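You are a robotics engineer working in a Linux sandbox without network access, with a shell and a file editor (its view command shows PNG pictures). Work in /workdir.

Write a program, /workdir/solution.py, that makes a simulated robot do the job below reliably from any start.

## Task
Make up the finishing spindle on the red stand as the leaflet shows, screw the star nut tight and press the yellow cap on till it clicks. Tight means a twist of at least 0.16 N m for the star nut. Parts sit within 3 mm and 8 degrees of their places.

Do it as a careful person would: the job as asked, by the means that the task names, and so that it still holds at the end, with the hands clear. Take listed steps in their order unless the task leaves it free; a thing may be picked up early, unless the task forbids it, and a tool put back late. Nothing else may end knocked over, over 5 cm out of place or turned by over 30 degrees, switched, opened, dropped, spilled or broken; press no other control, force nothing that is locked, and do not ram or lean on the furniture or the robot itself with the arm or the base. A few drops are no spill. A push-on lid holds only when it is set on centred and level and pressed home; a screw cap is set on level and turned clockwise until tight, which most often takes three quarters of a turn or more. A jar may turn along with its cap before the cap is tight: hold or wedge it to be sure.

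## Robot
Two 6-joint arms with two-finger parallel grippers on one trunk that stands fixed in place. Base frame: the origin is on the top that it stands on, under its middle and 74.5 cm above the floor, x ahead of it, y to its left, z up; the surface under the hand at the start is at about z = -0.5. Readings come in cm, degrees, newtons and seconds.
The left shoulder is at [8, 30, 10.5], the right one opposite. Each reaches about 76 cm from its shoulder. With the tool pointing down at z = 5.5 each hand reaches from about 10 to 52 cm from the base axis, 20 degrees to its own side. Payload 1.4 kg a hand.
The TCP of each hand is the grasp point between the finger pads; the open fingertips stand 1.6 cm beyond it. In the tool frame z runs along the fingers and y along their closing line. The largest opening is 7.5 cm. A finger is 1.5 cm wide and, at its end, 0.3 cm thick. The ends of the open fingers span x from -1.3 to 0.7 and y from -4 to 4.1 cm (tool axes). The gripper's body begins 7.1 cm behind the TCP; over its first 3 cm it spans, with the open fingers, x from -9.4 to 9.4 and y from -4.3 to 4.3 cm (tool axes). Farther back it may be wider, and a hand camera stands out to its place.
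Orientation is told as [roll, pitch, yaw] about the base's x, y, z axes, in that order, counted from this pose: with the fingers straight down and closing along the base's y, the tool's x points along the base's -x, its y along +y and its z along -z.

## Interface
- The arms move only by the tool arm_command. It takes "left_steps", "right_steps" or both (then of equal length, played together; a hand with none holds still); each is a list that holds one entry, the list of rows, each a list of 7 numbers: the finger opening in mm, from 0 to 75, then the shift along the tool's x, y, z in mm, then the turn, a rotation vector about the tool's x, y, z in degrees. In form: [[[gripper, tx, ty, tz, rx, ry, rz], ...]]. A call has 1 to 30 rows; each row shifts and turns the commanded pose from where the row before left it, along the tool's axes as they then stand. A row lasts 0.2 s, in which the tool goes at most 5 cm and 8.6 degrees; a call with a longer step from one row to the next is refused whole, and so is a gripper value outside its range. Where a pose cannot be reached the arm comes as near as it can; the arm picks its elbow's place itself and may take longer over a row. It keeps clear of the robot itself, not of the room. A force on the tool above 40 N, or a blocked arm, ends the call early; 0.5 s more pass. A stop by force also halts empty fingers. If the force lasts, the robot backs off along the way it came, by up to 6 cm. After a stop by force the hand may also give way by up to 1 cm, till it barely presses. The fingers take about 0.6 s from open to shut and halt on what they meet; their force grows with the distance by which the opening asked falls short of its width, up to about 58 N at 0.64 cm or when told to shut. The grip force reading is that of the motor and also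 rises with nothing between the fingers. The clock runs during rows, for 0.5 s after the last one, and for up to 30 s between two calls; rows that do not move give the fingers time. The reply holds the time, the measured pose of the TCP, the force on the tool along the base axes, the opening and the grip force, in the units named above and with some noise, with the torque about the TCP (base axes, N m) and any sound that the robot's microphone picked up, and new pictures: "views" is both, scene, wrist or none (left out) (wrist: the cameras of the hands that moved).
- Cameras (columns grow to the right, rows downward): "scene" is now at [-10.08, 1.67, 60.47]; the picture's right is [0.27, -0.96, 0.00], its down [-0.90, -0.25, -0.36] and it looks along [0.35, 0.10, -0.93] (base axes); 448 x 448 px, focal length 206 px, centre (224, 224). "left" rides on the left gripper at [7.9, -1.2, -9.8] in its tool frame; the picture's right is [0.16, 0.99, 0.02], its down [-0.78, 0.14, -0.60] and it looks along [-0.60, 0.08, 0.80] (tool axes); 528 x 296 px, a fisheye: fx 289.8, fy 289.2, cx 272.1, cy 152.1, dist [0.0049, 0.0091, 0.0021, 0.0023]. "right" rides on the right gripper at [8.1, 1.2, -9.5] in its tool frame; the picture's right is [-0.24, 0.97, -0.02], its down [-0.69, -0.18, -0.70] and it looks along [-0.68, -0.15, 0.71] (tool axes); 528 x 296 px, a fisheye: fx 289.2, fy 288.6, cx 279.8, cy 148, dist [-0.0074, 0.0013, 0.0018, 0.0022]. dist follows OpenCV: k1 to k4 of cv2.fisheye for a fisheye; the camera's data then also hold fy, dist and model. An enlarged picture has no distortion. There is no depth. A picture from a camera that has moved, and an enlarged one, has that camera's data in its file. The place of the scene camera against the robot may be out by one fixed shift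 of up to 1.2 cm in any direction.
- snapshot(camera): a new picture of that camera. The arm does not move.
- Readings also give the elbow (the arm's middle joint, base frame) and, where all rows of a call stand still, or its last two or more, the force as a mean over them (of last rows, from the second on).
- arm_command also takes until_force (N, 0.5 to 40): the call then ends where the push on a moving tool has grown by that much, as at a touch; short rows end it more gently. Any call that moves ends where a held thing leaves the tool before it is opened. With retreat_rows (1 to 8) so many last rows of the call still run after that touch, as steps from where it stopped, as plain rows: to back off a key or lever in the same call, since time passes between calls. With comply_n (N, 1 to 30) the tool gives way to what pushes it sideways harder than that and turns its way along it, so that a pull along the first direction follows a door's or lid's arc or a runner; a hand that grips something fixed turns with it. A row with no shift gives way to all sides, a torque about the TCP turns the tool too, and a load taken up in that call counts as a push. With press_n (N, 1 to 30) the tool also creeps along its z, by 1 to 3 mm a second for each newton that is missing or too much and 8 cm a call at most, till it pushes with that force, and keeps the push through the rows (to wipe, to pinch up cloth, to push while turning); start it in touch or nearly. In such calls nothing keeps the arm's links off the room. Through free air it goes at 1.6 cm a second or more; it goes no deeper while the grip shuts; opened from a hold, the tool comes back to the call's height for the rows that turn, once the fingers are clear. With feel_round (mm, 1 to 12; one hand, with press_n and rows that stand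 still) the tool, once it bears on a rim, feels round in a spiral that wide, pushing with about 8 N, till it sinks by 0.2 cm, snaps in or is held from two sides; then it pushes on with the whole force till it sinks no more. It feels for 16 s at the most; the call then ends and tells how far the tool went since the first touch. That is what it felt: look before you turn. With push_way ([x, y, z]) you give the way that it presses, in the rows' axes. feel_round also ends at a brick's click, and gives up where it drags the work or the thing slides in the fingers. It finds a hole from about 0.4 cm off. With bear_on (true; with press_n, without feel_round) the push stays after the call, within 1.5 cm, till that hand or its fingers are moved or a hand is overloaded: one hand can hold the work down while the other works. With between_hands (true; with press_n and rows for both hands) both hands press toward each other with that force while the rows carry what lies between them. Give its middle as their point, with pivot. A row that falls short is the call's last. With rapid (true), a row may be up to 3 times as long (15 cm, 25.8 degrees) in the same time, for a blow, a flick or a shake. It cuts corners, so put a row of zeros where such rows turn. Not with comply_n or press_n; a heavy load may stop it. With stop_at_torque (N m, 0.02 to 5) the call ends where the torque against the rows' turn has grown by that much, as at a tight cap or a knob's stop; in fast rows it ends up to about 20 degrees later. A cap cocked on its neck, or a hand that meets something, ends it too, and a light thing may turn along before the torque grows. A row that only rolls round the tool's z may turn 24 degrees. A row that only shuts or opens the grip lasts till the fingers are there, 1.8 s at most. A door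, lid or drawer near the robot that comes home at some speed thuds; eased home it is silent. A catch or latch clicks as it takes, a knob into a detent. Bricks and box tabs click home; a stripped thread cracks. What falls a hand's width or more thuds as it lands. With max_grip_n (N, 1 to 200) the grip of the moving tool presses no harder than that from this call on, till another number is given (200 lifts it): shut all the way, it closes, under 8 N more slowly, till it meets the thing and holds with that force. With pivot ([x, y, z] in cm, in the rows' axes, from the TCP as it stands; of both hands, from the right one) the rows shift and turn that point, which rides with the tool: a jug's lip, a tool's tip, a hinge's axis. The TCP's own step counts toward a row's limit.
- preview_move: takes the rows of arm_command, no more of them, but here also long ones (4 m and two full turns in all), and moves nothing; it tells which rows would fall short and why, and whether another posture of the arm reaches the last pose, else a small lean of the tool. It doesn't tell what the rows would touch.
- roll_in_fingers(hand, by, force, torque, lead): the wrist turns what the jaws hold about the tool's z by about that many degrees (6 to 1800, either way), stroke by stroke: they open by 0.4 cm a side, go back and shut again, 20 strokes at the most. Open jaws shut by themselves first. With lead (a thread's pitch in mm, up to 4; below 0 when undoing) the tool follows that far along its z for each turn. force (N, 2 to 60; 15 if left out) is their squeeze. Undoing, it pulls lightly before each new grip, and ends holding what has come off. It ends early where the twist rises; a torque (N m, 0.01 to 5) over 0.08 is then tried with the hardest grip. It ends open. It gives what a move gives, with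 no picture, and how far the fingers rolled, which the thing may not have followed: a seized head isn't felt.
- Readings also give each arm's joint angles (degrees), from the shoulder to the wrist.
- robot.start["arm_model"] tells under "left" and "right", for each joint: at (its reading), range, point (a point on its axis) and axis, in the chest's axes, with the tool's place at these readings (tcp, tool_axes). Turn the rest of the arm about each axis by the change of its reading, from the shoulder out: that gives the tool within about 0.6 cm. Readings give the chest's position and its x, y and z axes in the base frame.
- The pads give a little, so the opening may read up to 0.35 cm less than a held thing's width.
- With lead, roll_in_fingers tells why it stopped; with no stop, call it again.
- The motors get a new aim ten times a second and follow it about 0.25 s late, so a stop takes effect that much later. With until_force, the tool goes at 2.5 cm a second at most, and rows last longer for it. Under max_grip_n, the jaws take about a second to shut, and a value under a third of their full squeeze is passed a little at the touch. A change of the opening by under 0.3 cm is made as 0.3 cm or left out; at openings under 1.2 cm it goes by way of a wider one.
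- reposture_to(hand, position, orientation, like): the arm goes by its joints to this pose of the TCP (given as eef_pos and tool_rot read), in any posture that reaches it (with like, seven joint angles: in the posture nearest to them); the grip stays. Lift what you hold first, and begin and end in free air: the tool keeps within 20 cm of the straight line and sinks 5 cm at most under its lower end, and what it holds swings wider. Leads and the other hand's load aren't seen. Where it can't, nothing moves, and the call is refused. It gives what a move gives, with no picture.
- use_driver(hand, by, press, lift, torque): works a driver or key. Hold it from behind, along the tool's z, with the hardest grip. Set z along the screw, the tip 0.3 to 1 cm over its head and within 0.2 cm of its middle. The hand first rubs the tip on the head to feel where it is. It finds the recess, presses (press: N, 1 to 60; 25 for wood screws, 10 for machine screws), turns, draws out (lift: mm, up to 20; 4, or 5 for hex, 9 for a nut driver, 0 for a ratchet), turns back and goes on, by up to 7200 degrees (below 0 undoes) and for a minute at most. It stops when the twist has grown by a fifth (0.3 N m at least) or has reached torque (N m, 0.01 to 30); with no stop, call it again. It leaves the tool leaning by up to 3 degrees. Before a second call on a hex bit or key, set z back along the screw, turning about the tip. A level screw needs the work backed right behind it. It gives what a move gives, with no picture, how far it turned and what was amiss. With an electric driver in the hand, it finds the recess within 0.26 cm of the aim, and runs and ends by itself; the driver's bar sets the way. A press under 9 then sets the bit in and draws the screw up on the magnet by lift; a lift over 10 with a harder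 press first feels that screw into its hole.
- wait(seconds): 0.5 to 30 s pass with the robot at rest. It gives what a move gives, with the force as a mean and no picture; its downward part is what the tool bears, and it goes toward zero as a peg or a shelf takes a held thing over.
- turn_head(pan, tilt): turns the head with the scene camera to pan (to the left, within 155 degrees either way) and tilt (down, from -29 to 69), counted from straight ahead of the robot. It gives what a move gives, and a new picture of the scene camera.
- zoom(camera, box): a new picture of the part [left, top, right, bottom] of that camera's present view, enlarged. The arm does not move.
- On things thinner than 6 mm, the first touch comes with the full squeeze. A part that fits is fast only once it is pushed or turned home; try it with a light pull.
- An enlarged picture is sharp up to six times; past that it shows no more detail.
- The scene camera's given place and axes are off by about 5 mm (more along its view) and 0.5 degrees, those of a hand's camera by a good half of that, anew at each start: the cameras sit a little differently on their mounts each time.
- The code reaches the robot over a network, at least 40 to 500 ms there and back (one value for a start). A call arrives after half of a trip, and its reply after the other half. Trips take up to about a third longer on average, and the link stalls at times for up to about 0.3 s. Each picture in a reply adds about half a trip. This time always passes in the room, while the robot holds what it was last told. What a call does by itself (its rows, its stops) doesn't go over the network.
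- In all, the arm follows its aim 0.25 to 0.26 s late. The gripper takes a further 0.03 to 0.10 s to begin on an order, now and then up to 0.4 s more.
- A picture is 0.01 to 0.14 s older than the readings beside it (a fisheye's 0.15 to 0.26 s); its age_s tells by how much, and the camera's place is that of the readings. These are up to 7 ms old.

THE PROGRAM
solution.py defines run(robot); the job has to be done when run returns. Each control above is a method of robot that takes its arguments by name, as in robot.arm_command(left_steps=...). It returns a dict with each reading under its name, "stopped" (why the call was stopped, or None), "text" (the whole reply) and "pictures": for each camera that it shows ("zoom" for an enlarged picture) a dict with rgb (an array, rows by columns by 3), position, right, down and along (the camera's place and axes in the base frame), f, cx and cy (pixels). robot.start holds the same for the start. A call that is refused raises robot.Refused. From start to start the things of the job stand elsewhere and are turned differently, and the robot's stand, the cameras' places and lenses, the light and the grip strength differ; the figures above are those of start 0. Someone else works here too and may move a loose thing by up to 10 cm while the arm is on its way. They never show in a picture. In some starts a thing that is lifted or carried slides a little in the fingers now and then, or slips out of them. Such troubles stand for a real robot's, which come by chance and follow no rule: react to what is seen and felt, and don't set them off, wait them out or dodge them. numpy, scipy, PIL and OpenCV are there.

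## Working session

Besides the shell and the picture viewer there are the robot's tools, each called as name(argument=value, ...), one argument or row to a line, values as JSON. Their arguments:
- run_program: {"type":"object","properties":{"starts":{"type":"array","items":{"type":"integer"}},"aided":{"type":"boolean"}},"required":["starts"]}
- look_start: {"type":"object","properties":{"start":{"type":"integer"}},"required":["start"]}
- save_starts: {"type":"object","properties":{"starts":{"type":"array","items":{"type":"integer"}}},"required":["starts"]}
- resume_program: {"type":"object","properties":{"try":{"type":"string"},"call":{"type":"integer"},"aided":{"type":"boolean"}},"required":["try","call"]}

Start 0 reads:
clock: 0.0
left_eef_pos: [39.8, 29.12, 11.7]
left_tool_rot: [-1.2, 0.2, 0.4]
left_contact_force: [-0.8, -0.7, -0.9]
left_moment: [0.01, -0.04, 0.03]
left_grip_width: 7.5
left_finger_force: 0.1
left_joint angles: [0.7, 24.8, 0.0, 76.1, 79.2, 88.8, 1.1]
left_elbow: [19.11, 29.79, 34.49]
right_eef_pos: [39.85, -29.19, 12.29]
right_tool_rot: [1.3, 0.5, -0.4]
right_contact_force: [0.5, -0.3, 0.4]
right_moment: [0.01, -0.03, -0.03]
right_grip_width: 7.5
right_finger_force: 0.0
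right_joint angles: [0.6, 25.4, 0.0, 74.0, 81.1, 88.7, 1.0]
right_elbow: [19.31, -29.9, 34.38]
chest position: [-0.01, -0.0, 10.5]
chest axes: [[1.0, 0.0, 0.0], [0.0, 1.0, 0.0], [0.0, 0.0, 1.0]]
head pan, tilt: [15.8, 68.8]
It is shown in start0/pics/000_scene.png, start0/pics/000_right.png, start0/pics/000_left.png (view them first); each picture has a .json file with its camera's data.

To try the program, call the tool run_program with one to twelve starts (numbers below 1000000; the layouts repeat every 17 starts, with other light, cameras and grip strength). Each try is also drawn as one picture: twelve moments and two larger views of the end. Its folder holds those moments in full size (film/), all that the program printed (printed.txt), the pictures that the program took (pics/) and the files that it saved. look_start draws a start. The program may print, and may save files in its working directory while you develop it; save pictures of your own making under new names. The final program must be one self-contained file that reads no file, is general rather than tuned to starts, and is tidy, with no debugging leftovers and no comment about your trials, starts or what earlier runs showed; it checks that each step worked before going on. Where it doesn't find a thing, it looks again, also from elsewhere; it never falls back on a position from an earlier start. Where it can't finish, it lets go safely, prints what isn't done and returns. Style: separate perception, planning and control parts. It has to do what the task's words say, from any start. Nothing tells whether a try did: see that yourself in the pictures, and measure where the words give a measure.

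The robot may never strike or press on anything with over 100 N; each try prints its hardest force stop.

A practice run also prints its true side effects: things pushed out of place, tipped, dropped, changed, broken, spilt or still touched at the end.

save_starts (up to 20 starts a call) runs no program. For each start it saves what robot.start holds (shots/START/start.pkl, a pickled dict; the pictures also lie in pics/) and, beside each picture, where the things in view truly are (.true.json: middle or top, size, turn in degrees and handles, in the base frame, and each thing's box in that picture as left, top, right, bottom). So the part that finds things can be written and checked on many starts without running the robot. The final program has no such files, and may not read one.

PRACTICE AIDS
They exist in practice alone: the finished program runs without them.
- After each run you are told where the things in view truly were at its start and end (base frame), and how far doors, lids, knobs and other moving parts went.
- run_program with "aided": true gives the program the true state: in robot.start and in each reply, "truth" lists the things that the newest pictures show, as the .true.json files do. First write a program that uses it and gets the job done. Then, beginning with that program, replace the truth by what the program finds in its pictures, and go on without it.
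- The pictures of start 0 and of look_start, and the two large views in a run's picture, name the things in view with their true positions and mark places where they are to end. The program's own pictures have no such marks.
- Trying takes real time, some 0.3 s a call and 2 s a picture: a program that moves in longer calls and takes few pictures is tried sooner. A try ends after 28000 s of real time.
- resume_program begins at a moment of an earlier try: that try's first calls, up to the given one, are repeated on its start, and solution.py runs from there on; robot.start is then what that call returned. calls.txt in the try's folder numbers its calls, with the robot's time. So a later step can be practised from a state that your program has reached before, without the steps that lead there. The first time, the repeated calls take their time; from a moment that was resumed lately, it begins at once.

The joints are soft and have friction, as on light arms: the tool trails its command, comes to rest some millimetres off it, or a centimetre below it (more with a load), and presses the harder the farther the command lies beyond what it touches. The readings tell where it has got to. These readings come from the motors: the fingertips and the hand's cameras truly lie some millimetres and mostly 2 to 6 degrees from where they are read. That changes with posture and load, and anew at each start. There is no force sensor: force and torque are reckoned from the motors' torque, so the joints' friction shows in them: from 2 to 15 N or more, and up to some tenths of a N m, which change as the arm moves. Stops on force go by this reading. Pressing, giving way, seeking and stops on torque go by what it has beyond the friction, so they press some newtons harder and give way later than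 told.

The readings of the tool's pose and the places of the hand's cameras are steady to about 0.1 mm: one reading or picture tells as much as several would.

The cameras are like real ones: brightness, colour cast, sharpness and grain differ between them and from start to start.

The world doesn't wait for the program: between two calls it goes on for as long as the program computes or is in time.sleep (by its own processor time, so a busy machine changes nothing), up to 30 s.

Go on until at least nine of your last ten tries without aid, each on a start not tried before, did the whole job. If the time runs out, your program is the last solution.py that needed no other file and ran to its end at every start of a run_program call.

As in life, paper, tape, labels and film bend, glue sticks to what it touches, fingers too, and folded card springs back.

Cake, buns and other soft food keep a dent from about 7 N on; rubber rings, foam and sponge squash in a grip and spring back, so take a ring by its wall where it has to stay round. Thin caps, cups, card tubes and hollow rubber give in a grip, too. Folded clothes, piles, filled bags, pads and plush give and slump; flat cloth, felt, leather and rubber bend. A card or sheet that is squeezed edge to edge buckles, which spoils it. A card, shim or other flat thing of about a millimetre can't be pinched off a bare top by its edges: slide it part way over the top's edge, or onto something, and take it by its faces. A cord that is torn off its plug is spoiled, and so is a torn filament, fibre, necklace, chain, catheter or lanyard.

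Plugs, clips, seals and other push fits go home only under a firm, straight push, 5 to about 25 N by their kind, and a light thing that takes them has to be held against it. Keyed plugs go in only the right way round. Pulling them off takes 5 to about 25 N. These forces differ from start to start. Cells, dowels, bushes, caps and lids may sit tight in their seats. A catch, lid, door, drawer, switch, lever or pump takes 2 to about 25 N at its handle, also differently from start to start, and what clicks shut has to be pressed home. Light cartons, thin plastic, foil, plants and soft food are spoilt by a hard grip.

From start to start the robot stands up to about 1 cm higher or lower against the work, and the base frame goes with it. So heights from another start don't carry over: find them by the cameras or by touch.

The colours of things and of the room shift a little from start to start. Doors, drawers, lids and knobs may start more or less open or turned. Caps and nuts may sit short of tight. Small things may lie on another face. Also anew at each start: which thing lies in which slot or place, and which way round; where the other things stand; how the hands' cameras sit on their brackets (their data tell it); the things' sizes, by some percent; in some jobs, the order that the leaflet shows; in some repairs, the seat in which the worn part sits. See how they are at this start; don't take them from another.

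```bash
cd /workdir && ls -laR . | head -50 && for f in start0/pics/*.json; do echo $f; cat $f; echo; done; nproc; free -g; python -c "import sys,cv2,scipy,numpy; print(sys.version, cv2.__version__, scipy.__version__, numpy.__version__)"
```

```text
.:
total 16
drwxr-xr-x  4 agent agent 4096 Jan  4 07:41 .
drwxr-xr-x 22 root  root  4096 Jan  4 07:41 ..
drwxr-xr-x  2 agent agent 4096 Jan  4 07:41 pics
drwxr-xr-x  3 agent agent 4096 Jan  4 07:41 start0

./pics:
total 8
drwxr-xr-x 2 agent agent 4096 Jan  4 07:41 .
drwxr-xr-x 4 agent agent 4096 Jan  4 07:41 ..

./start0:
total 12
drwxr-xr-x 3 agent agent 4096 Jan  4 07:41 .
drwxr-xr-x 4 agent agent 4096 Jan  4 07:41 ..
drwxr-xr-x 2 agent agent 4096 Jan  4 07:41 pics

./start0/pics:
total 768
drwxr-xr-x 2 agent agent   4096 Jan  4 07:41 .
drwxr-xr-x 3 agent agent   4096 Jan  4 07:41 ..
-rw-r--r-- 1 agent agent    271 Jan  1  1970 000_left.json
-rw-r--r-- 1 agent agent 211897 Jan  1  1970 000_left.png
-rw-r--r-- 1 agent agent    273 Jan  1  1970 000_right.json
-rw-r--r-- 1 agent agent 218640 Jan  1  1970 000_right.png
-rw-r--r-- 1 agent agent    194 Jan  1  1970 000_scene.json
-rw-r--r-- 1 agent agent 330900 Jan  1  1970 000_scene.png
start0/pics/000_left.json
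{"position": [31.96, 28.07, 21.59], "right": [-0.1635, 0.9856, -0.0427], "down": [0.7855, 0.1562, 0.5989], "along": [0.5969, 0.0644, -0.7997], "f": 289.8, "cx": 272.1, "cy": 152.1, "fy": 289.2, "dist": [0.0049, 0.0091, 0.0021, 0.0023], "model": "fisheye", "age_s": 0.199}
start0/pics/000_right.json
{"position": [31.82, -28.24, 21.92], "right": [0.2452, 0.9688, 0.0365], "down": [0.6934, -0.2015, 0.6919], "along": [0.6776, -0.1443, -0.7211], "f": 289.2, "cx": 279.8, "cy": 148.0, "fy": 288.6, "dist": [-0.0074, 0.0013, 0.0018, 0.0022], "model": "fisheye", "age_s": 0.204}
start0/pics/000_scene.json
{"position": [-10.08, 1.67, 60.47], "right": [0.2723, -0.9622, 0.0], "down": [-0.8968, -0.2538, -0.3624], "along": [0.3487, 0.0987, -0.932], "f": 206.4, "cx": 224.0, "cy": 224.0, "age_s": 0.023}
2
               total        used        free      shared  buff/cache   available
Mem:               3           0           3           0           0           3
Swap:              0           0           0
3.13.15 (main, Aug  5 2026, 12:25:43) [GCC 15.3.0] 4.12.0 1.16.1 2.3.5
```

View /workdir/start0/pics/000_scene.png

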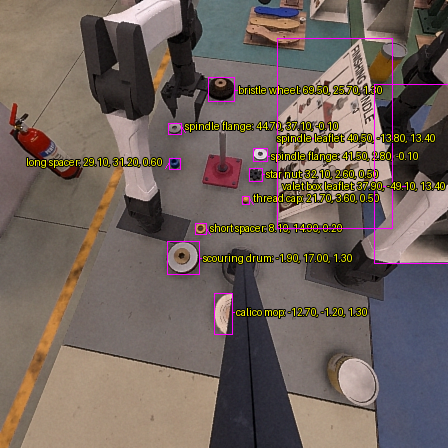

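View /workdir/start0/pics/000_right.png

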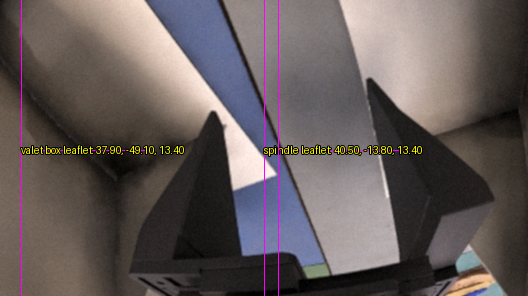

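View /workdir/start0/pics/000_left.png

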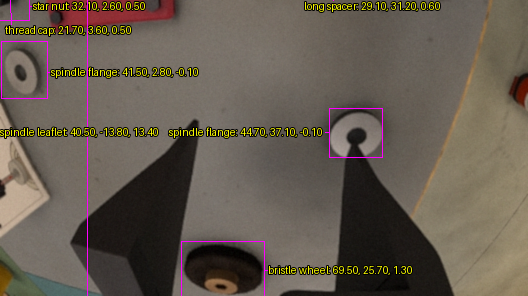

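save_starts(
  starts=[0,1,2,3,4,5,6,7,8,9,10,11,12,13,14,15,16],
)

```text
shots/0: start.pkl, pics/000_scene.true.json, pics/000_right.true.json, pics/000_left.true.json
shots/1: start.pkl, pics/000_scene.true.json, pics/000_right.true.json, pics/000_left.true.json
shots/2: start.pkl, pics/000_scene.true.json, pics/000_right.true.json, pics/000_left.true.json
shots/3: start.pkl, pics/000_scene.true.json, pics/000_right.true.json, pics/000_left.true.json
shots/4: start.pkl, pics/000_scene.true.json, pics/000_right.true.json, pics/000_left.true.json
shots/5: start.pkl, pics/000_scene.true.json, pics/000_right.true.json, pics/000_left.true.json
shots/6: start.pkl, pics/000_scene.true.json, pics/000_right.true.json, pics/000_left.true.json
shots/7: start.pkl, pics/000_scene.true.json, pics/000_right.true.json, pics/000_left.true.json
shots/8: start.pkl, pics/000_scene.true.json, pics/000_right.true.json, pics/000_left.true.json
shots/9: start.pkl, pics/000_scene.true.json, pics/000_right.true.json, pics/000_left.true.json
start 10: the simulator could not run this start; take another
shots/11: start.pkl, pics/000_scene.true.json, pics/000_right.true.json, pics/000_left.true.json
shots/12: start.pkl, pics/000_scene.true.json, pics/000_right.true.json, pics/000_left.true.json
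shots/13: start.pkl, pics/000_scene.true.json, pics/000_right.true.json, pics/000_left.true.json
shots/14: start.pkl, pics/000_scene.true.json, pics/000_right.true.json, pics/000_left.true.json
shots/15: start.pkl, pics/000_scene.true.json, pics/000_right.true.json, pics/000_left.true.json
shots/16: start.pkl, pics/000_scene.true.json, pics/000_right.true.json, pics/000_left.true.json
```

look_start(
  start=0,
)

```text
clock: 0.0
left_eef_pos: [39.8, 29.12, 11.7]
left_tool_rot: [-1.2, 0.2, 0.4]
left_contact_force: [-0.8, -0.7, -0.9]
left_moment: [0.01, -0.04, 0.03]
left_grip_width: 7.5
left_finger_force: 0.1
left_joint angles: [0.7, 24.8, 0.0, 76.1, 79.2, 88.8, 1.1]
left_elbow: [19.11, 29.79, 34.49]
right_eef_pos: [39.85, -29.19, 12.29]
right_tool_rot: [1.3, 0.5, -0.4]
right_contact_force: [0.5, -0.3, 0.4]
right_moment: [0.01, -0.03, -0.03]
right_grip_width: 7.5
right_finger_force: 0.0
right_joint angles: [0.6, 25.4, 0.0, 74.0, 81.1, 88.7, 1.0]
right_elbow: [19.31, -29.9, 34.38]
chest position: [-0.01, -0.0, 10.5]
chest axes: [[1.0, 0.0, 0.0], [0.0, 1.0, 0.0], [0.0, 0.0, 1.0]]
head pan, tilt: [15.8, 68.8]
pictures: runs/002_start0/pics/000_scene.png, runs/002_start0/pics/000_right.png, runs/002_start0/pics/000_left.png
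```

```bash
cd /workdir && cat shots/0/pics/000_scene.true.json; echo; python -c "
import pickle
d=pickle.load(open('shots/0/start.pkl','rb'))
for k,v in d.items():
    if k=='pictures':
        for c,p in v.items(): print(c,{a:(b if a!='rgb' else b.shape) for a,b in p.items()})
    else: print(k,':',v)
"; ls shots/0/pics
```

```text
{"time_s": 0.0, "things": [{"name": "spindle flange", "centre": [44.7, 37.1, -0.1], "size": [4.9, 4.7, 0.8], "yaw": 48.0, "tilt": 0, "foot_top_z": [-0.5, 0.3], "box": [168, 123, 181, 134]}, {"name": "scouring drum", "centre": [-1.9, 17.0, 1.3], "size": [9.4, 9.4, 3.6], "yaw": 95.0, "tilt": 0, "foot_top_z": [-0.5, 3.1], "box": [167, 241, 199, 274]}, {"name": "short spacer", "centre": [8.1, 14.9, 0.2], "size": [3.2, 3.1, 1.3], "yaw": -50.0, "tilt": 0, "foot_top_z": [-0.5, 0.8], "box": [195, 223, 206, 234]}, {"name": "bristle wheel", "centre": [69.5, 25.7, 1.3], "size": [11.3, 11.3, 3.6], "yaw": -54.0, "tilt": 0, "foot_top_z": [-0.5, 3.1], "box": [208, 77, 234, 101]}, {"name": "long spacer", "centre": [29.1, 31.2, 0.6], "size": [3.2, 3.1, 2.1], "yaw": 152.0, "tilt": 0, "foot_top_z": [-0.5, 1.6], "box": [169, 158, 180, 169]}, {"name": "calico mop", "centre": [-12.7, -1.2, 1.3], "size": [10.6, 10.6, 3.6], "yaw": -101.0, "tilt": 0, "foot_top_z": [-0.5, 3.1], "box": [214, 293, 232, 334]}, {"name": "spindle flange", "centre": [41.5, 2.8, -0.1], "size": [4.9, 4.7, 0.8], "yaw": -140.0, "tilt": 0, "foot_top_z": [-0.5, 0.3], "box": [253, 148, 267, 161]}, {"name": "star nut", "centre": [32.1, 2.6, 0.5], "size": [4.5, 3.9, 1.9], "yaw": -118.0, "tilt": 0, "foot_top_z": [-0.5, 1.4], "box": [249, 168, 262, 181]}, {"name": "thread cap", "centre": [21.7, 3.6, 0.5], "size": [2.1, 2.1, 1.9], "yaw": -61.0, "tilt": 0, "foot_top_z": [-0.5, 1.4], "box": [242, 196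, 249, 204]}, {"name": "spindle leaflet", "centre": [40.5, -13.8, 13.4], "size": [43.9, 20.1, 27.7], "yaw": -170.0, "tilt": 0, "foot_top_z": [-0.5, 27.2], "box": [277, 38, 392, 228]}, {"name": "valet box leaflet", "centre": [37.9, -49.1, 13.4], "size": [43.9, 20.1, 27.7], "yaw": 16.0, "tilt": 0, "foot_top_z": [-0.5, 27.2], "box": [374, 84, 448, 263]}]}
stopped : None
text : clock: 0.0
left_eef_pos: [39.8, 29.12, 11.7]
left_tool_rot: [-1.2, 0.2, 0.4]
left_contact_force: [-0.8, -0.7, -0.9]
left_moment: [0.01, -0.04, 0.03]
left_grip_width: 7.5
left_finger_force: 0.1
left_joint angles: [0.7, 24.8, 0.0, 76.1, 79.2, 88.8, 1.1]
left_elbow: [19.11, 29.79, 34.49]
right_eef_pos: [39.85, -29.19, 12.29]
right_tool_rot: [1.3, 0.5, -0.4]
right_contact_force: [0.5, -0.3, 0.4]
right_moment: [0.01, -0.03, -0.03]
right_grip_width: 7.5
right_finger_force: 0.0
right_joint angles: [0.6, 25.4, 0.0, 74.0, 81.1, 88.7, 1.0]
right_elbow: [19.31, -29.9, 34.38]
chest position: [-0.01, -0.0, 10.5]
chest axes: [[1.0, 0.0, 0.0], [0.0, 1.0, 0.0], [0.0, 0.0, 1.0]]
head pan, tilt: [15.8, 68.8]
clock : 0.0
left_eef_pos : [39.8, 29.12, 11.7]
left_tool_rot : [-1.2, 0.2, 0.4]
left_contact_force : [-0.8, -0.7, -0.9]
left_moment : [0.01, -0.04, 0.03]
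left_grip_width : 7.5
left_finger_force : 0.1
left_joint angles : [0.7, 24.8, 0.0, 76.1, 79.2, 88.8, 1.1]
left_elbow : [19.11, 29.79, 34.49]
right_eef_pos : [39.85, -29.19, 12.29]
right_tool_rot : [1.3, 0.5, -0.4]
right_contact_force : [0.5, -0.3, 0.4]
right_moment : [0.01, -0.03, -0.03]
right_grip_width : 7.5
right_finger_force : 0.0
right_joint angles : [0.6, 25.4, 0.0, 74.0, 81.1, 88.7, 1.0]
right_elbow : [19.31, -29.9, 34.38]
chest position : [-0.01, -0.0, 10.5]
chest axes : [[1.0, 0.0, 0.0], [0.0, 1.0, 0.0], [0.0, 0.0, 1.0]]
head pan, tilt : [15.8, 68.8]
scene {'position': array([-10.08,   1.67,  60.47]), 'right': array([ 0.2723, -0.9622,  0.    ]), 'down': array([-0.8968, -0.2538, -0.3624]), 'along': array([ 0.3487,  0.0987, -0.932 ]), 'f': 206.4, 'cx': 224.0, 'cy': 224.0, 'age_s': 0.023, 'rgb': (448, 448, 3)}
right {'position': array([ 31.82, -28.24,  21.92]), 'right': array([0.2452, 0.9688, 0.0365]), 'down': array([ 0.6934, -0.2015,  0.6919]), 'along': array([ 0.6776, -0.1443, -0.7211]), 'f': 289.2, 'cx': 279.8, 'cy': 148.0, 'fy': 288.6, 'dist': array([-0.0074,  0.0013,  0.0018,  0.0022]), 'model': 'fisheye', 'age_s': 0.204, 'rgb': (296, 528, 3)}
left {'position': array([31.96, 28.07, 21.59]), 'right': array([-0.1635,  0.9856, -0.0427]), 'down': array([0.7855, 0.1562, 0.5989]), 'along': array([ 0.5969,  0.0644, -0.7997]), 'f': 289.8, 'cx': 272.1, 'cy': 152.1, 'fy': 289.2, 'dist': array([0.0049, 0.0091, 0.0021, 0.0023]), 'model': 'fisheye', 'age_s': 0.199, 'rgb': (296, 528, 3)}
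arm_model : {'left': {'at': [0.74, 24.8, 0.0, 76.11, 79.23, 88.76, 1.12], 'range': [[-148.0, 173.0], [-88.0, 118.0], [0.0, 0.0], [2.0, 175.0], [-88.0, 88.0], [2.0, 178.0], [-118.0, 118.0]], 'point': [[6.0, 30.0, -4.09], [8.0, 29.97, 0.0], [8.0, 29.97, 0.0], [19.07, 29.83, 23.97], [44.26, 29.51, 25.22], [48.2, 29.46, 17.81], [44.24, 29.43, 14.29]], 'axis': [[0.0, 0.0, -1.0], [0.0129, 0.9999, 0.0], [0.0, 0.0, 0.0], [0.0129, 0.9999, 0.0], [0.0129, 0.9999, 0.0], [0.9999, -0.0129, -0.0025], [0.0027, 0.0217, 0.9998]], 'slides': [False, False, False, False, False, False, False], 'tcp': [39.8, 29.12, 1.21], 'tool_axes': [[-1.0, -0.0067, 0.0029], [-0.0068, 0.9997, -0.0216], [-0.0027, -0.0217, -0.9998]]}, 'right': {'at': [0.6, 25.37, 0.0, 74.0, 81.09, 88.74, 1.01], 'range': [[-148.0, 173.0], [-88.0, 118.0], [0.0, 0.0], [2.0, 175.0], [-88.0, 88.0], [2.0, 178.0], [-118.0, 118.0]], 'point': [[6.0, -30.0, -4.09], [8.0, -29.98, 0.0], [8.0, -29.98, 0.0], [19.31, -29.86, 23.86], [44.46, -29.6, 25.79], [48.35, -29.56, 18.36], [44.37, -29.52, 14.86]], 'axis': [[0.0, 0.0, 1.0], [-0.0104, 0.9999, 0.0], [0.0, 0.0, 0.0], [-0.0104, 0.9999, 0.0], [-0.0104, 0.9999, 0.0], [-0.9999, -0.0104, 0.0081], [-0.0083, 0.0219, -0.9997]], 'slides': [False, False, False, False, False, False, False], 'tcp': [39.86, -29.2, 1.8], 'tool_axes': [[-0.9999, 0.0072, 0.0085], [0.0073, 0.9997, 0.0218], [-0.0083, 0.0219, -0.9997]]}}
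000_left.json
000_left.png
000_left.true.json
000_right.json
000_right.png
000_right.true.json
000_scene.json
000_scene.png
000_scene.true.json
```

```bash
cd /workdir && python -c "
from PIL import Image
import glob
ids=[0,1,2,3,4,5,6,7,8,9,11,12,13,14,15,16]
for k in range(4):
    im=Image.new('RGB',(1792,1792))
    for j,i in enumerate(ids[k*4:k*4+4]):
        im.paste(Image.open(f'shots/{i}/pics/000_scene.png').resize((896,896),Image.LANCZOS),((j%2)*896,(j//2)*896))
    im.save(f'pics/m{k}.png')
"
```

```text
(no output)
```

View /workdir/pics/m0.png

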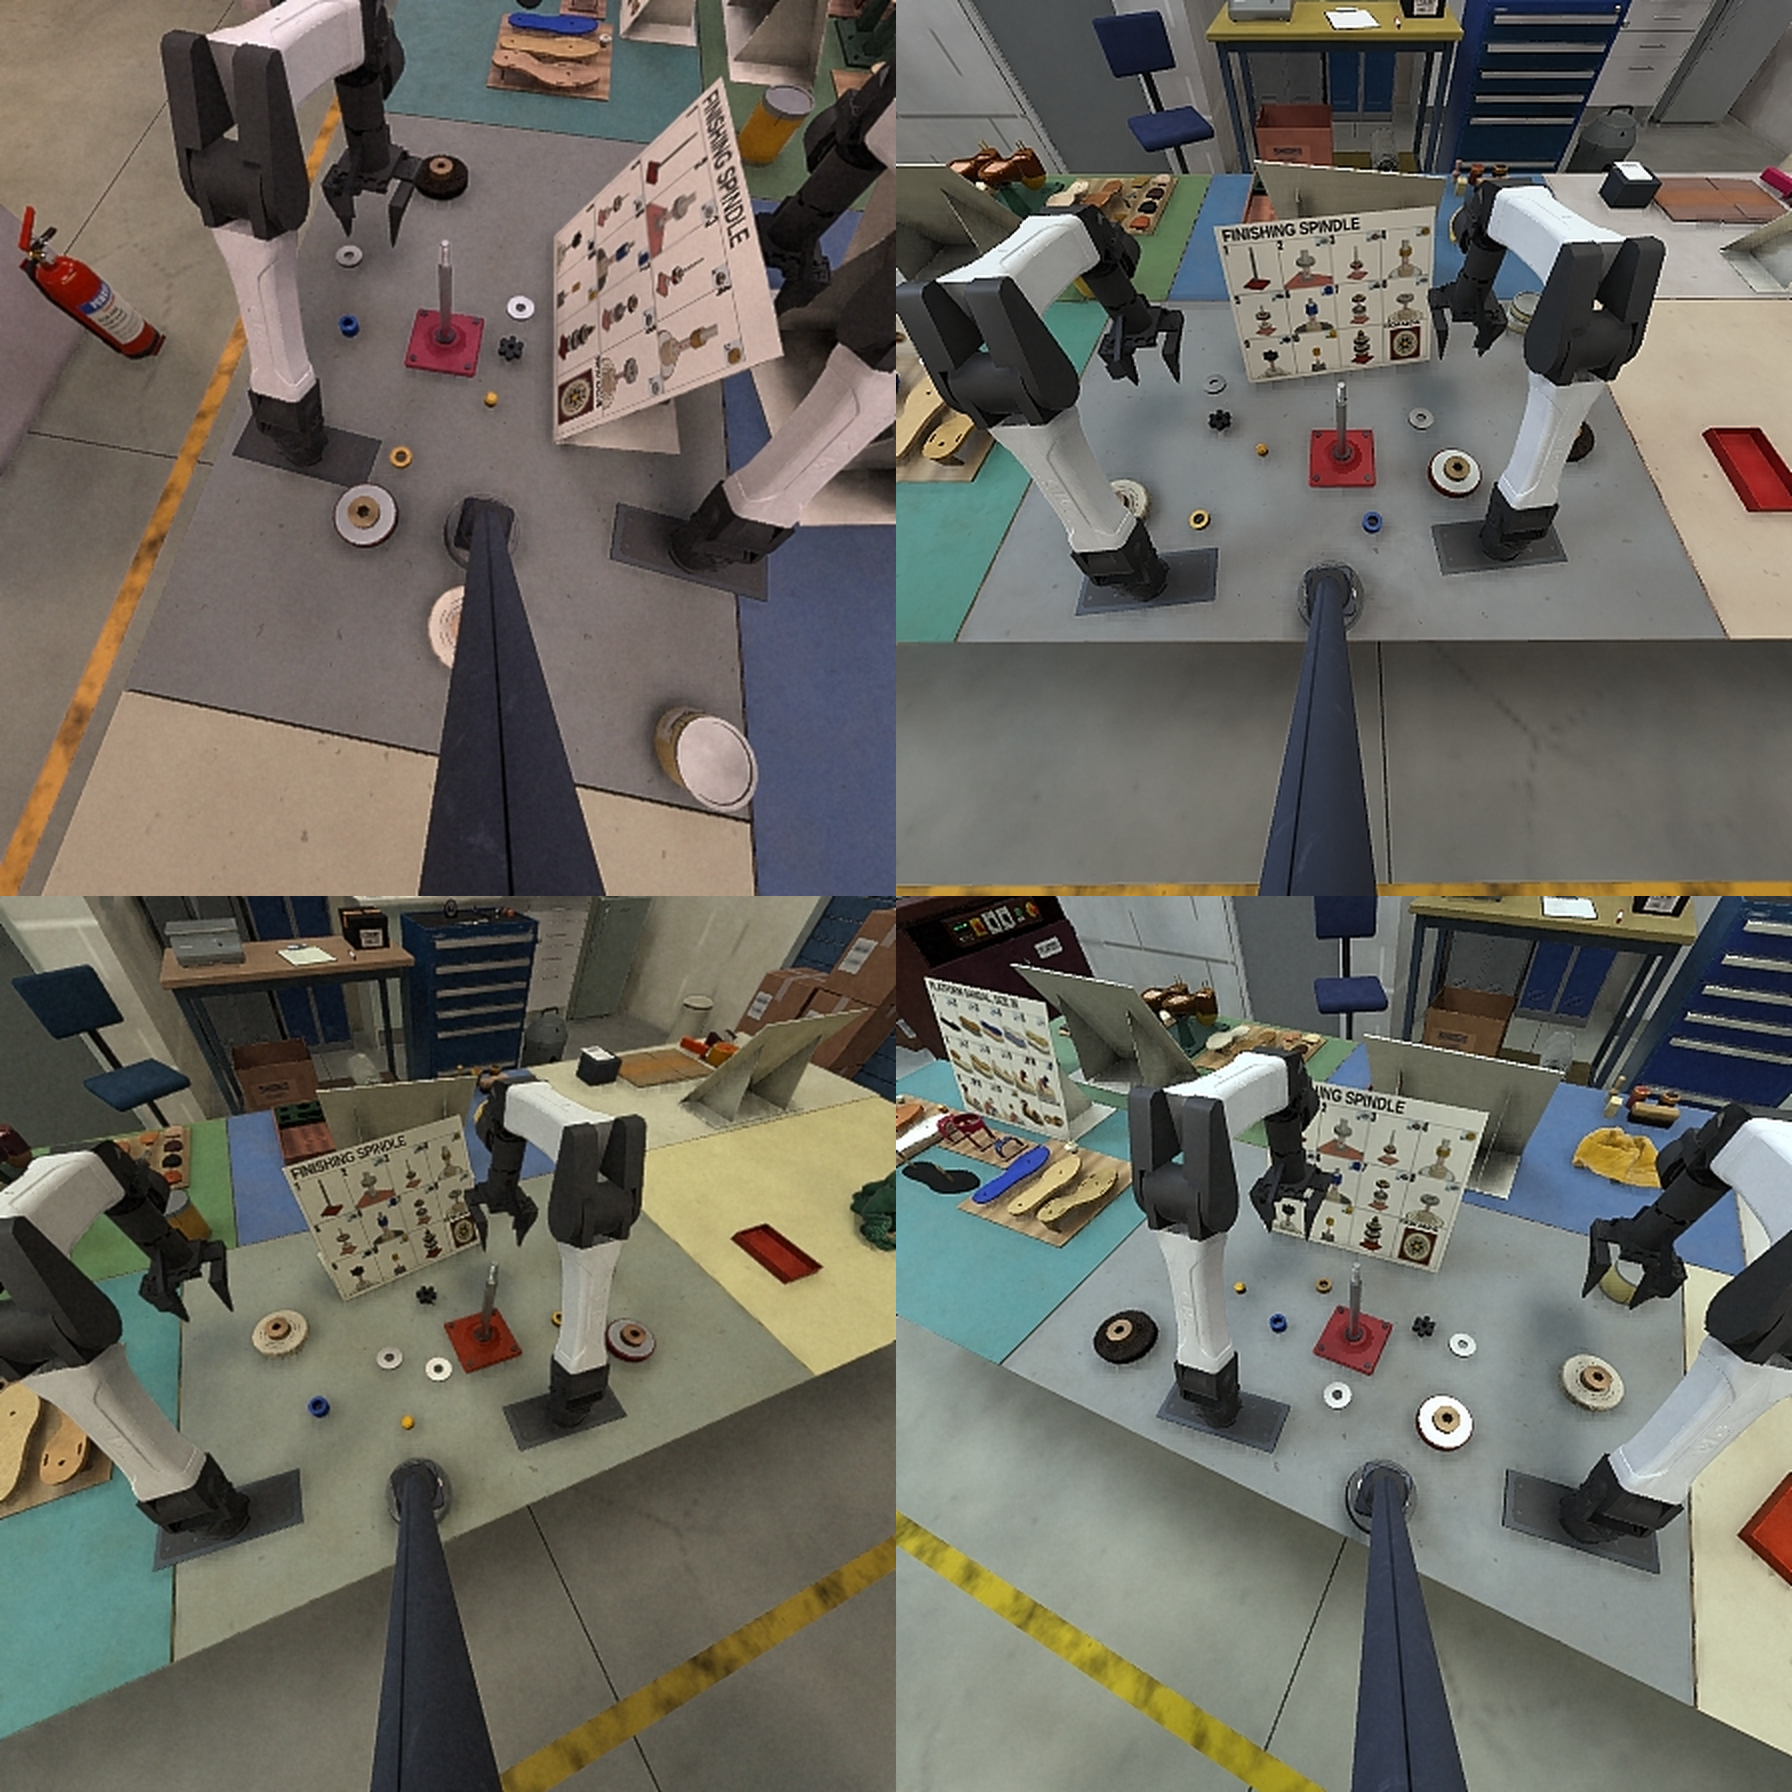

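```bash
cd /workdir && python -c "
import json,pickle
ids=[0,1,2,3,4,5,6,7,8,9,11,12,13,14,15,16]
for i in ids:
    d=pickle.load(open(f'shots/{i}/start.pkl','rb'))
    print('---',i,d['head pan, tilt'],d['left_eef_pos'],d['right_eef_pos'], d['pictures']['scene']['position'])
    t=json.load(open(f'shots/{i}/pics/000_scene.true.json'))['things']
    print('; '.join(f\"{x['name']} {x['centre'][:2]} s{x['size'][0]}/{x['size'][2]}\"+(f\" yaw{x['yaw']}\" if 'leaf' in x['name'] else '')+(f\" TILT{x['tilt']}\" if x['tilt'] else '') for x in sorted(t,key=lambda x:x['name'])), t[0]['foot_top_z'][0])
"
```

```text
--- 0 [15.8, 68.8] [39.8, 29.12, 11.7] [39.85, -29.19, 12.29] [-10.08   1.67  60.47]
bristle wheel [69.5, 25.7] s11.3/3.6; calico mop [-12.7, -1.2] s10.6/3.6; long spacer [29.1, 31.2] s3.2/2.1; scouring drum [-1.9, 17.0] s9.4/3.6; short spacer [8.1, 14.9] s3.2/1.3; spindle flange [44.7, 37.1] s4.9/0.8; spindle flange [41.5, 2.8] s4.9/0.8; spindle leaflet [40.5, -13.8] s43.9/27.7 yaw-170.0; star nut [32.1, 2.6] s4.5/1.9; thread cap [21.7, 3.6] s2.1/1.9; valet box leaflet [37.9, -49.1] s43.9/27.7 yaw16.0 -0.5
--- 1 [-6.0, 60.3] [40.01, 29.2, 11.57] [39.88, -29.23, 12.3] [-8.63 -0.78 61.48]
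bristle wheel [25.7, -49.4] s11.7/3.7; burnishing wax tin [59.6, -53.8] s8.8/6.0; calico mop [18.9, 37.1] s10.9/3.7; long spacer [11.5, -8.4] s3.3/2.1; sandal footbed [43.0, 70.5] s24.0/2.9; scouring drum [19.5, -25.4] s9.7/3.7; short spacer [15.3, 22.3] s3.3/1.4; spindle flange [47.2, 22.3] s5.1/0.8; spindle flange [33.1, -21.9] s5.1/0.8; spindle leaflet [57.5, -5.9] s42.0/26.5 yaw-86.0; star nut [36.5, 20.0] s4.7/1.9; thread cap [28.6, 11.3] s2.1/1.9 -0.3
--- 2 [-17.1, 58.8] [39.98, 29.11, 11.28] [39.83, -29.32, 12.1] [-8.73 -2.24 61.67]
bristle wheel [36.8, -52.1] s11.9/3.8; calico mop [39.0, 19.8] s11.1/3.8; jute platform [29.7, 66.2] s23.0/0.9; long spacer [20.0, 14.1] s3.4/2.2; parts board [30.9, 66.3] s31.6/3.4; sandal footbed [30.7, 55.2] s25.4/3.0 TILT1; scouring drum [15.8, -49.9] s9.9/3.8; short spacer [25.2, -38.6] s3.4/1.4; sole cement tin [77.8, 40.7] s9.6/10.3; spindle flange [26.8, -0.7] s5.2/0.8; spindle flange [21.3, -9.6] s5.2/0.8; spindle leaflet [57.8, -10.8] s39.1/24.7 yaw-76.0; star nut [40.0, -12.3] s4.8/2.0; thread cap [12.3, -1.1] s2.2/2.0 -0.4
--- 3 [16.8, 60.7] [39.88, 29.15, 11.38] [40.02, -29.14, 12.13] [-8.96  2.13 61.43]
bristle wheel [14.1, 54.7] s11.3/3.6; burnishing wax tin [55.2, -39.5] s8.8/5.8 TILT180; calico mop [29.7, -31.8] s10.6/3.6; long spacer [25.3, 27.2] s3.2/2.1; oddments tray [13.5, -62.0] s10.2/2.3; scouring drum [14.7, -7.6] s9.4/3.6; short spacer [37.2, 21.5] s3.2/1.3; spindle flange [14.4, 11.5] s4.9/0.8; spindle flange [31.2, -8.8] s4.9/0.8; spindle leaflet [58.4, 19.2] s41.8/26.4 yaw-93.0; star nut [32.8, -0.8] s4.5/1.9; thread cap [31.5, 38.3] s2.1/1.9 -0.7
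--- 4 [-22.5, 66.2] [40.02, 29.2, 11.05] [39.91, -29.23, 12.19] [-9.96 -2.5  60.75]
bristle wheel [27.9, 17.7] s11.7/3.7; burnishing wax tin [65.2, -63.1] s8.8/5.7; calico mop [16.8, -62.5] s10.9/3.7; jute platform [39.7, 67.8] s22.7/0.8; long spacer [36.4, -17.9] s3.3/2.1; parts board [40.9, 67.7] s33.8/3.6; sandal footbed [39.2, 56.0] s23.5/2.6 TILT1; scouring drum [36.6, -48.5] s9.8/3.7; short spacer [12.4, -50.5] s3.3/1.4; spindle flange [38.4, -10.2] s5.1/0.8; spindle flange [35.8, -34.6] s5.1/0.8; spindle leaflet [56.1, -16.3] s45.3/28.6 yaw-91.0; star nut [15.2, 7.6] s4.7/2.0; thread cap [27.2, -1.5] s2.1/2.0 -0.1
--- 5 [-7.9, 61.7] [39.94, 29.15, 11.64] [39.97, -29.23, 12.27] [-8.86 -0.98 61.29]
bristle wheel [38.9, -48.4] s11.1/3.5; calico mop [29.1, 32.1] s10.4/3.5; long spacer [30.5, -27.1] s3.2/2.0; sandal footbed [30.8, 65.5] s25.9/2.9; scouring drum [16.6, -18.2] s9.3/3.5; short spacer [38.3, 3.2] s3.2/1.3; sole cement tin [76.2, 54.4] s10.0/10.3; spindle flange [29.4, 16.0] s4.8/0.7; spindle flange [9.8, -9.1] s4.8/0.7; spindle leaflet [58.4, 0.0] s38.9/24.5 yaw-94.0; star nut [41.6, -21.3] s4.5/1.9; thread cap [8.2, 9.8] s2.0/1.9 -0.7
--- 6 [-7.9, 62.8] [39.88, 29.12, 11.43] [39.96, -29.26, 12.14] [-9.02 -0.97 61.15]
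bristle wheel [43.6, -54.9] s11.9/3.8; burnishing wax tin [68.2, -61.1] s9.4/5.6 TILT180; calico mop [48.4, -33.1] s11.1/3.8; long spacer [30.1, 12.2] s3.4/2.2; sandal footbed [21.0, 62.7] s23.2/2.8; scouring drum [11.0, 15.1] s9.9/3.8; short spacer [32.7, 30.9] s3.4/1.4; sole cement tin [79.3, 48.4] s9.4/10.7; spindle flange [21.7, -0.1] s5.2/0.8; spindle flange [37.7, -13.8] s5.2/0.8; spindle leaflet [56.1, -4.6] s38.8/24.5 yaw-91.0; star nut [29.7, 21.7] s4.8/2.0; thread cap [42.6, -19.9] s2.2/2.0 -0.8
--- 7 [18.2, 63.7] [39.99, 29.28, 11.52] [39.8, -29.26, 12.23] [-9.43  2.15 61.05]
bristle wheel [33.4, 54.1] s11.5/3.7; burnishing wax tin [65.7, -46.8] s9.0/6.2; calico mop [32.4, -14.4] s10.8/3.7; long spacer [31.0, 37.4] s3.3/2.1; scouring drum [8.3, -13.9] s9.6/3.7; short spacer [26.1, -2.9] s3.3/1.3; spindle flange [28.4, 22.8] s5.0/0.8; spindle flange [36.5, 0.7] s5.0/0.8; spindle leaflet [59.7, 15.8] s41.7/26.4 yaw-106.0; star nut [16.9, 2.7] s4.6/1.9; thread cap [23.1, 34.7] s2.1/1.9 -1.0
--- 8 [-7.0, 60.2] [39.94, 29.13, 11.79] [39.95, -29.23, 12.45] [-8.64 -0.9  61.48]
bristle wheel [24.4, 37.4] s11.8/3.7; burnishing wax tin [58.5, -57.3] s9.6/5.9; calico mop [31.8, -36.4] s11.0/3.7; jute platform [41.0, 72.8] s23.9/0.9; long spacer [16.4, 4.7] s3.3/2.2; sandal footbed [43.4, 61.0] s24.9/2.7; scouring drum [30.3, -54.7] s9.8/3.7; short spacer [13.4, -23.6] s3.3/1.4; spindle flange [29.2, 10.6] s5.1/0.8; spindle flange [30.7, -23.0] s5.1/0.8; spindle leaflet [55.6, -3.9] s40.1/25.3 yaw-102.0; star nut [32.8, 1.1] s4.7/2.0; thread cap [12.0, 11.8] s2.2/2.0 -0.3
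--- 9 [-3.3, 54.8] [39.99, 29.24, 11.47] [39.88, -29.27, 12.15] [-7.88 -0.47 62.22]
bristle wheel [30.2, 22.8] s11.6/3.7; burnishing wax tin [66.9, -45.7] s9.3/6.1; calico mop [32.5, -35.7] s10.8/3.7; long spacer [37.9, 1.4] s3.3/2.1; scouring drum [46.6, -49.6] s9.7/3.7; short spacer [10.5, -1.3] s3.3/1.4; spindle flange [20.0, -13.8] s5.0/0.8; spindle flange [16.8, -26.3] s5.0/0.8; spindle leaflet [53.8, 5.8] s41.8/26.4 yaw-90.0; star nut [23.8, 11.1] s4.6/1.9; thread cap [23.8, 5.7] s2.1/1.9 -0.7
--- 11 [-6.1, 55.2] [39.52, 29.28, 11.96] [39.92, -29.19, 12.26] [-7.96 -0.85 62.16]
bristle wheel [39.4, 37.0] s11.9/3.8; burnishing wax tin [60.3, -51.4] s8.9/5.5 TILT180; calico mop [23.1, -43.6] s11.1/3.8; long spacer [29.7, 39.3] s3.4/2.2; sandal footbed [43.6, 70.2] s25.0/3.0 TILT1; scouring drum [25.7, -26.7] s9.9/3.8; short spacer [11.0, -18.0] s3.4/1.4; spindle flange [36.9, 15.6] s5.2/0.8; spindle flange [35.6, -11.0] s5.2/0.8; spindle leaflet [55.2, -14.6] s39.0/24.7 yaw-83.0; star nut [25.3, 25.1] s4.8/2.0; thread cap [13.7, 1.6] s2.2/2.0 -0.5
--- 12 [2.5, 62.8] [39.88, 29.23, 10.77] [39.81, -29.24, 12.19] [-8.95  0.31 61.15]
bristle wheel [37.1, 47.1] s11.1/3.5; burnishing wax tin [62.6, -47.7] s8.8/6.4; calico mop [43.7, -41.3] s10.4/3.5; long spacer [36.1, 3.1] s3.1/2.0; sandal footbed [33.5, 72.4] s24.3/2.9; scouring drum [39.0, -23.0] s9.2/3.5; short spacer [24.8, 10.0] s3.1/1.3; spindle flange [19.5, -19.1] s4.8/0.7; spindle flange [26.0, -32.7] s4.8/0.7; spindle leaflet [57.5, -10.1] s39.0/24.6 yaw-84.0; star nut [14.7, 21.8] s4.4/1.8; thread cap [31.4, 8.0] s2.0/1.8 -0.5
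--- 13 [-17.0, 67.3] [39.94, 29.25, 12.19] [39.68, -29.3, 12.79] [-9.89 -1.88 60.63]
bristle wheel [32.7, 29.1] s11.7/3.7; burnishing wax tin [53.4, -64.1] s9.0/6.2; calico mop [5.3, -50.3] s10.9/3.7; jute platform [26.5, 68.8] s23.1/0.9; long spacer [28.5, -3.2] s3.3/2.1; parts board [27.6, 68.4] s30.9/3.3; sandal footbed [23.6, 58.4] s26.3/2.8; scouring drum [29.6, -29.6] s9.8/3.7; short spacer [24.2, -5.5] s3.3/1.4; spindle flange [7.0, 11.5] s5.1/0.8; spindle flange [26.7, -53.9] s5.1/0.8; spindle leaflet [50.3, -21.7] s42.0/26.5 yaw-93.0; star nut [25.4, 7.8] s4.7/2.0; thread cap [7.3, -8.5] s2.1/2.0; valet box leaflet [81.3, -15.5] s42.0/26.5 yaw77.0 -0.3
--- 14 [-8.3, 59.2] [39.85, 29.15, 11.98] [39.93, -29.13, 12.52] [-8.53 -1.09 61.61]
bristle wheel [35.0, 40.1] s11.1/3.5; burnishing wax tin [63.5, -55.0] s9.2/6.4; calico mop [26.3, -57.1] s10.4/3.5; long spacer [38.9, 4.4] s3.1/2.0; sandal footbed [36.6, 65.6] s25.5/2.8; scouring drum [19.3, -24.8] s9.2/3.5; short spacer [15.1, -4.5] s3.1/1.3; spindle flange [21.7, 9.5] s4.8/0.7; spindle flange [35.8, -25.2] s4.8/0.7; spindle leaflet [54.2, -5.2] s41.6/26.3 yaw-100.0; star nut [34.6, 24.1] s4.4/1.8; thread cap [12.5, -14.6] s2.0/1.8 -0.1
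--- 15 [-5.3, 63.2] [39.91, 29.28, 11.91] [39.93, -29.21, 12.28] [-9.04 -0.64 61.11]
bristle wheel [25.2, 30.8] s11.9/3.8; burnishing wax tin [66.4, -43.3] s8.5/5.9 TILT180; calico mop [27.5, -52.0] s11.1/3.8; long spacer [1.5, 15.8] s3.4/2.2; scouring drum [18.7, -28.4] s9.9/3.8; short spacer [44.2, -39.9] s3.4/1.4; spindle flange [32.9, -20.4] s5.2/0.8; spindle flange [29.2, -13.2] s5.2/0.8; spindle leaflet [51.3, 7.0] s44.6/28.1 yaw-88.0; star nut [33.0, 51.9] s4.8/2.0; thread cap [34.2, 22.0] s2.2/2.0 -0.8
--- 16 [-12.5, 48.7] [39.85, 29.18, 11.49] [39.88, -29.23, 12.24] [-7.37 -1.92 63.12]
bristle wheel [33.5, 29.6] s11.1/3.5; calico mop [21.1, -64.8] s10.4/3.5; jute platform [36.2, 62.0] s23.5/0.9; long spacer [18.1, -43.0] s3.1/2.0; parts board [37.3, 62.4] s31.1/3.3; sandal footbed [40.0, 51.8] s24.1/2.9 TILT1; scouring drum [26.2, -45.8] s9.3/3.5; short spacer [37.7, -18.4] s3.1/1.3; spindle flange [39.6, 0.8] s4.8/0.7; spindle flange [28.6, -5.8] s4.8/0.7; spindle leaflet [58.9, -20.4] s41.0/25.9 yaw-83.0; star nut [45.1, 5.5] s4.4/1.9; thread cap [20.7, 2.9] s2.0/1.9 -1.0
```

```bash
cd /workdir && python -c "
from PIL import Image
ids=[4,5,6,7,8,9,11,12,13,14,15,16]
im=Image.new('RGB',(1792,1050))
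for j,i in enumerate(ids):
    im.paste(Image.open(f'shots/{i}/pics/000_scene.png').crop((0,0,448,350)),((j%4)*448,(j//4)*350))
im.save('pics/m1.png')
"
cat > solution.py <<'E'
import numpy as np, pickle
def run(robot):
    s=robot.start
    print(s.keys())
    print([k for k in dir(robot) if not k.startswith('_')])
    print(s.get('truth'))
    for t in s['truth'] if isinstance(s['truth'],list) else []:
        print(t)
E
```

```text
(no output)
```

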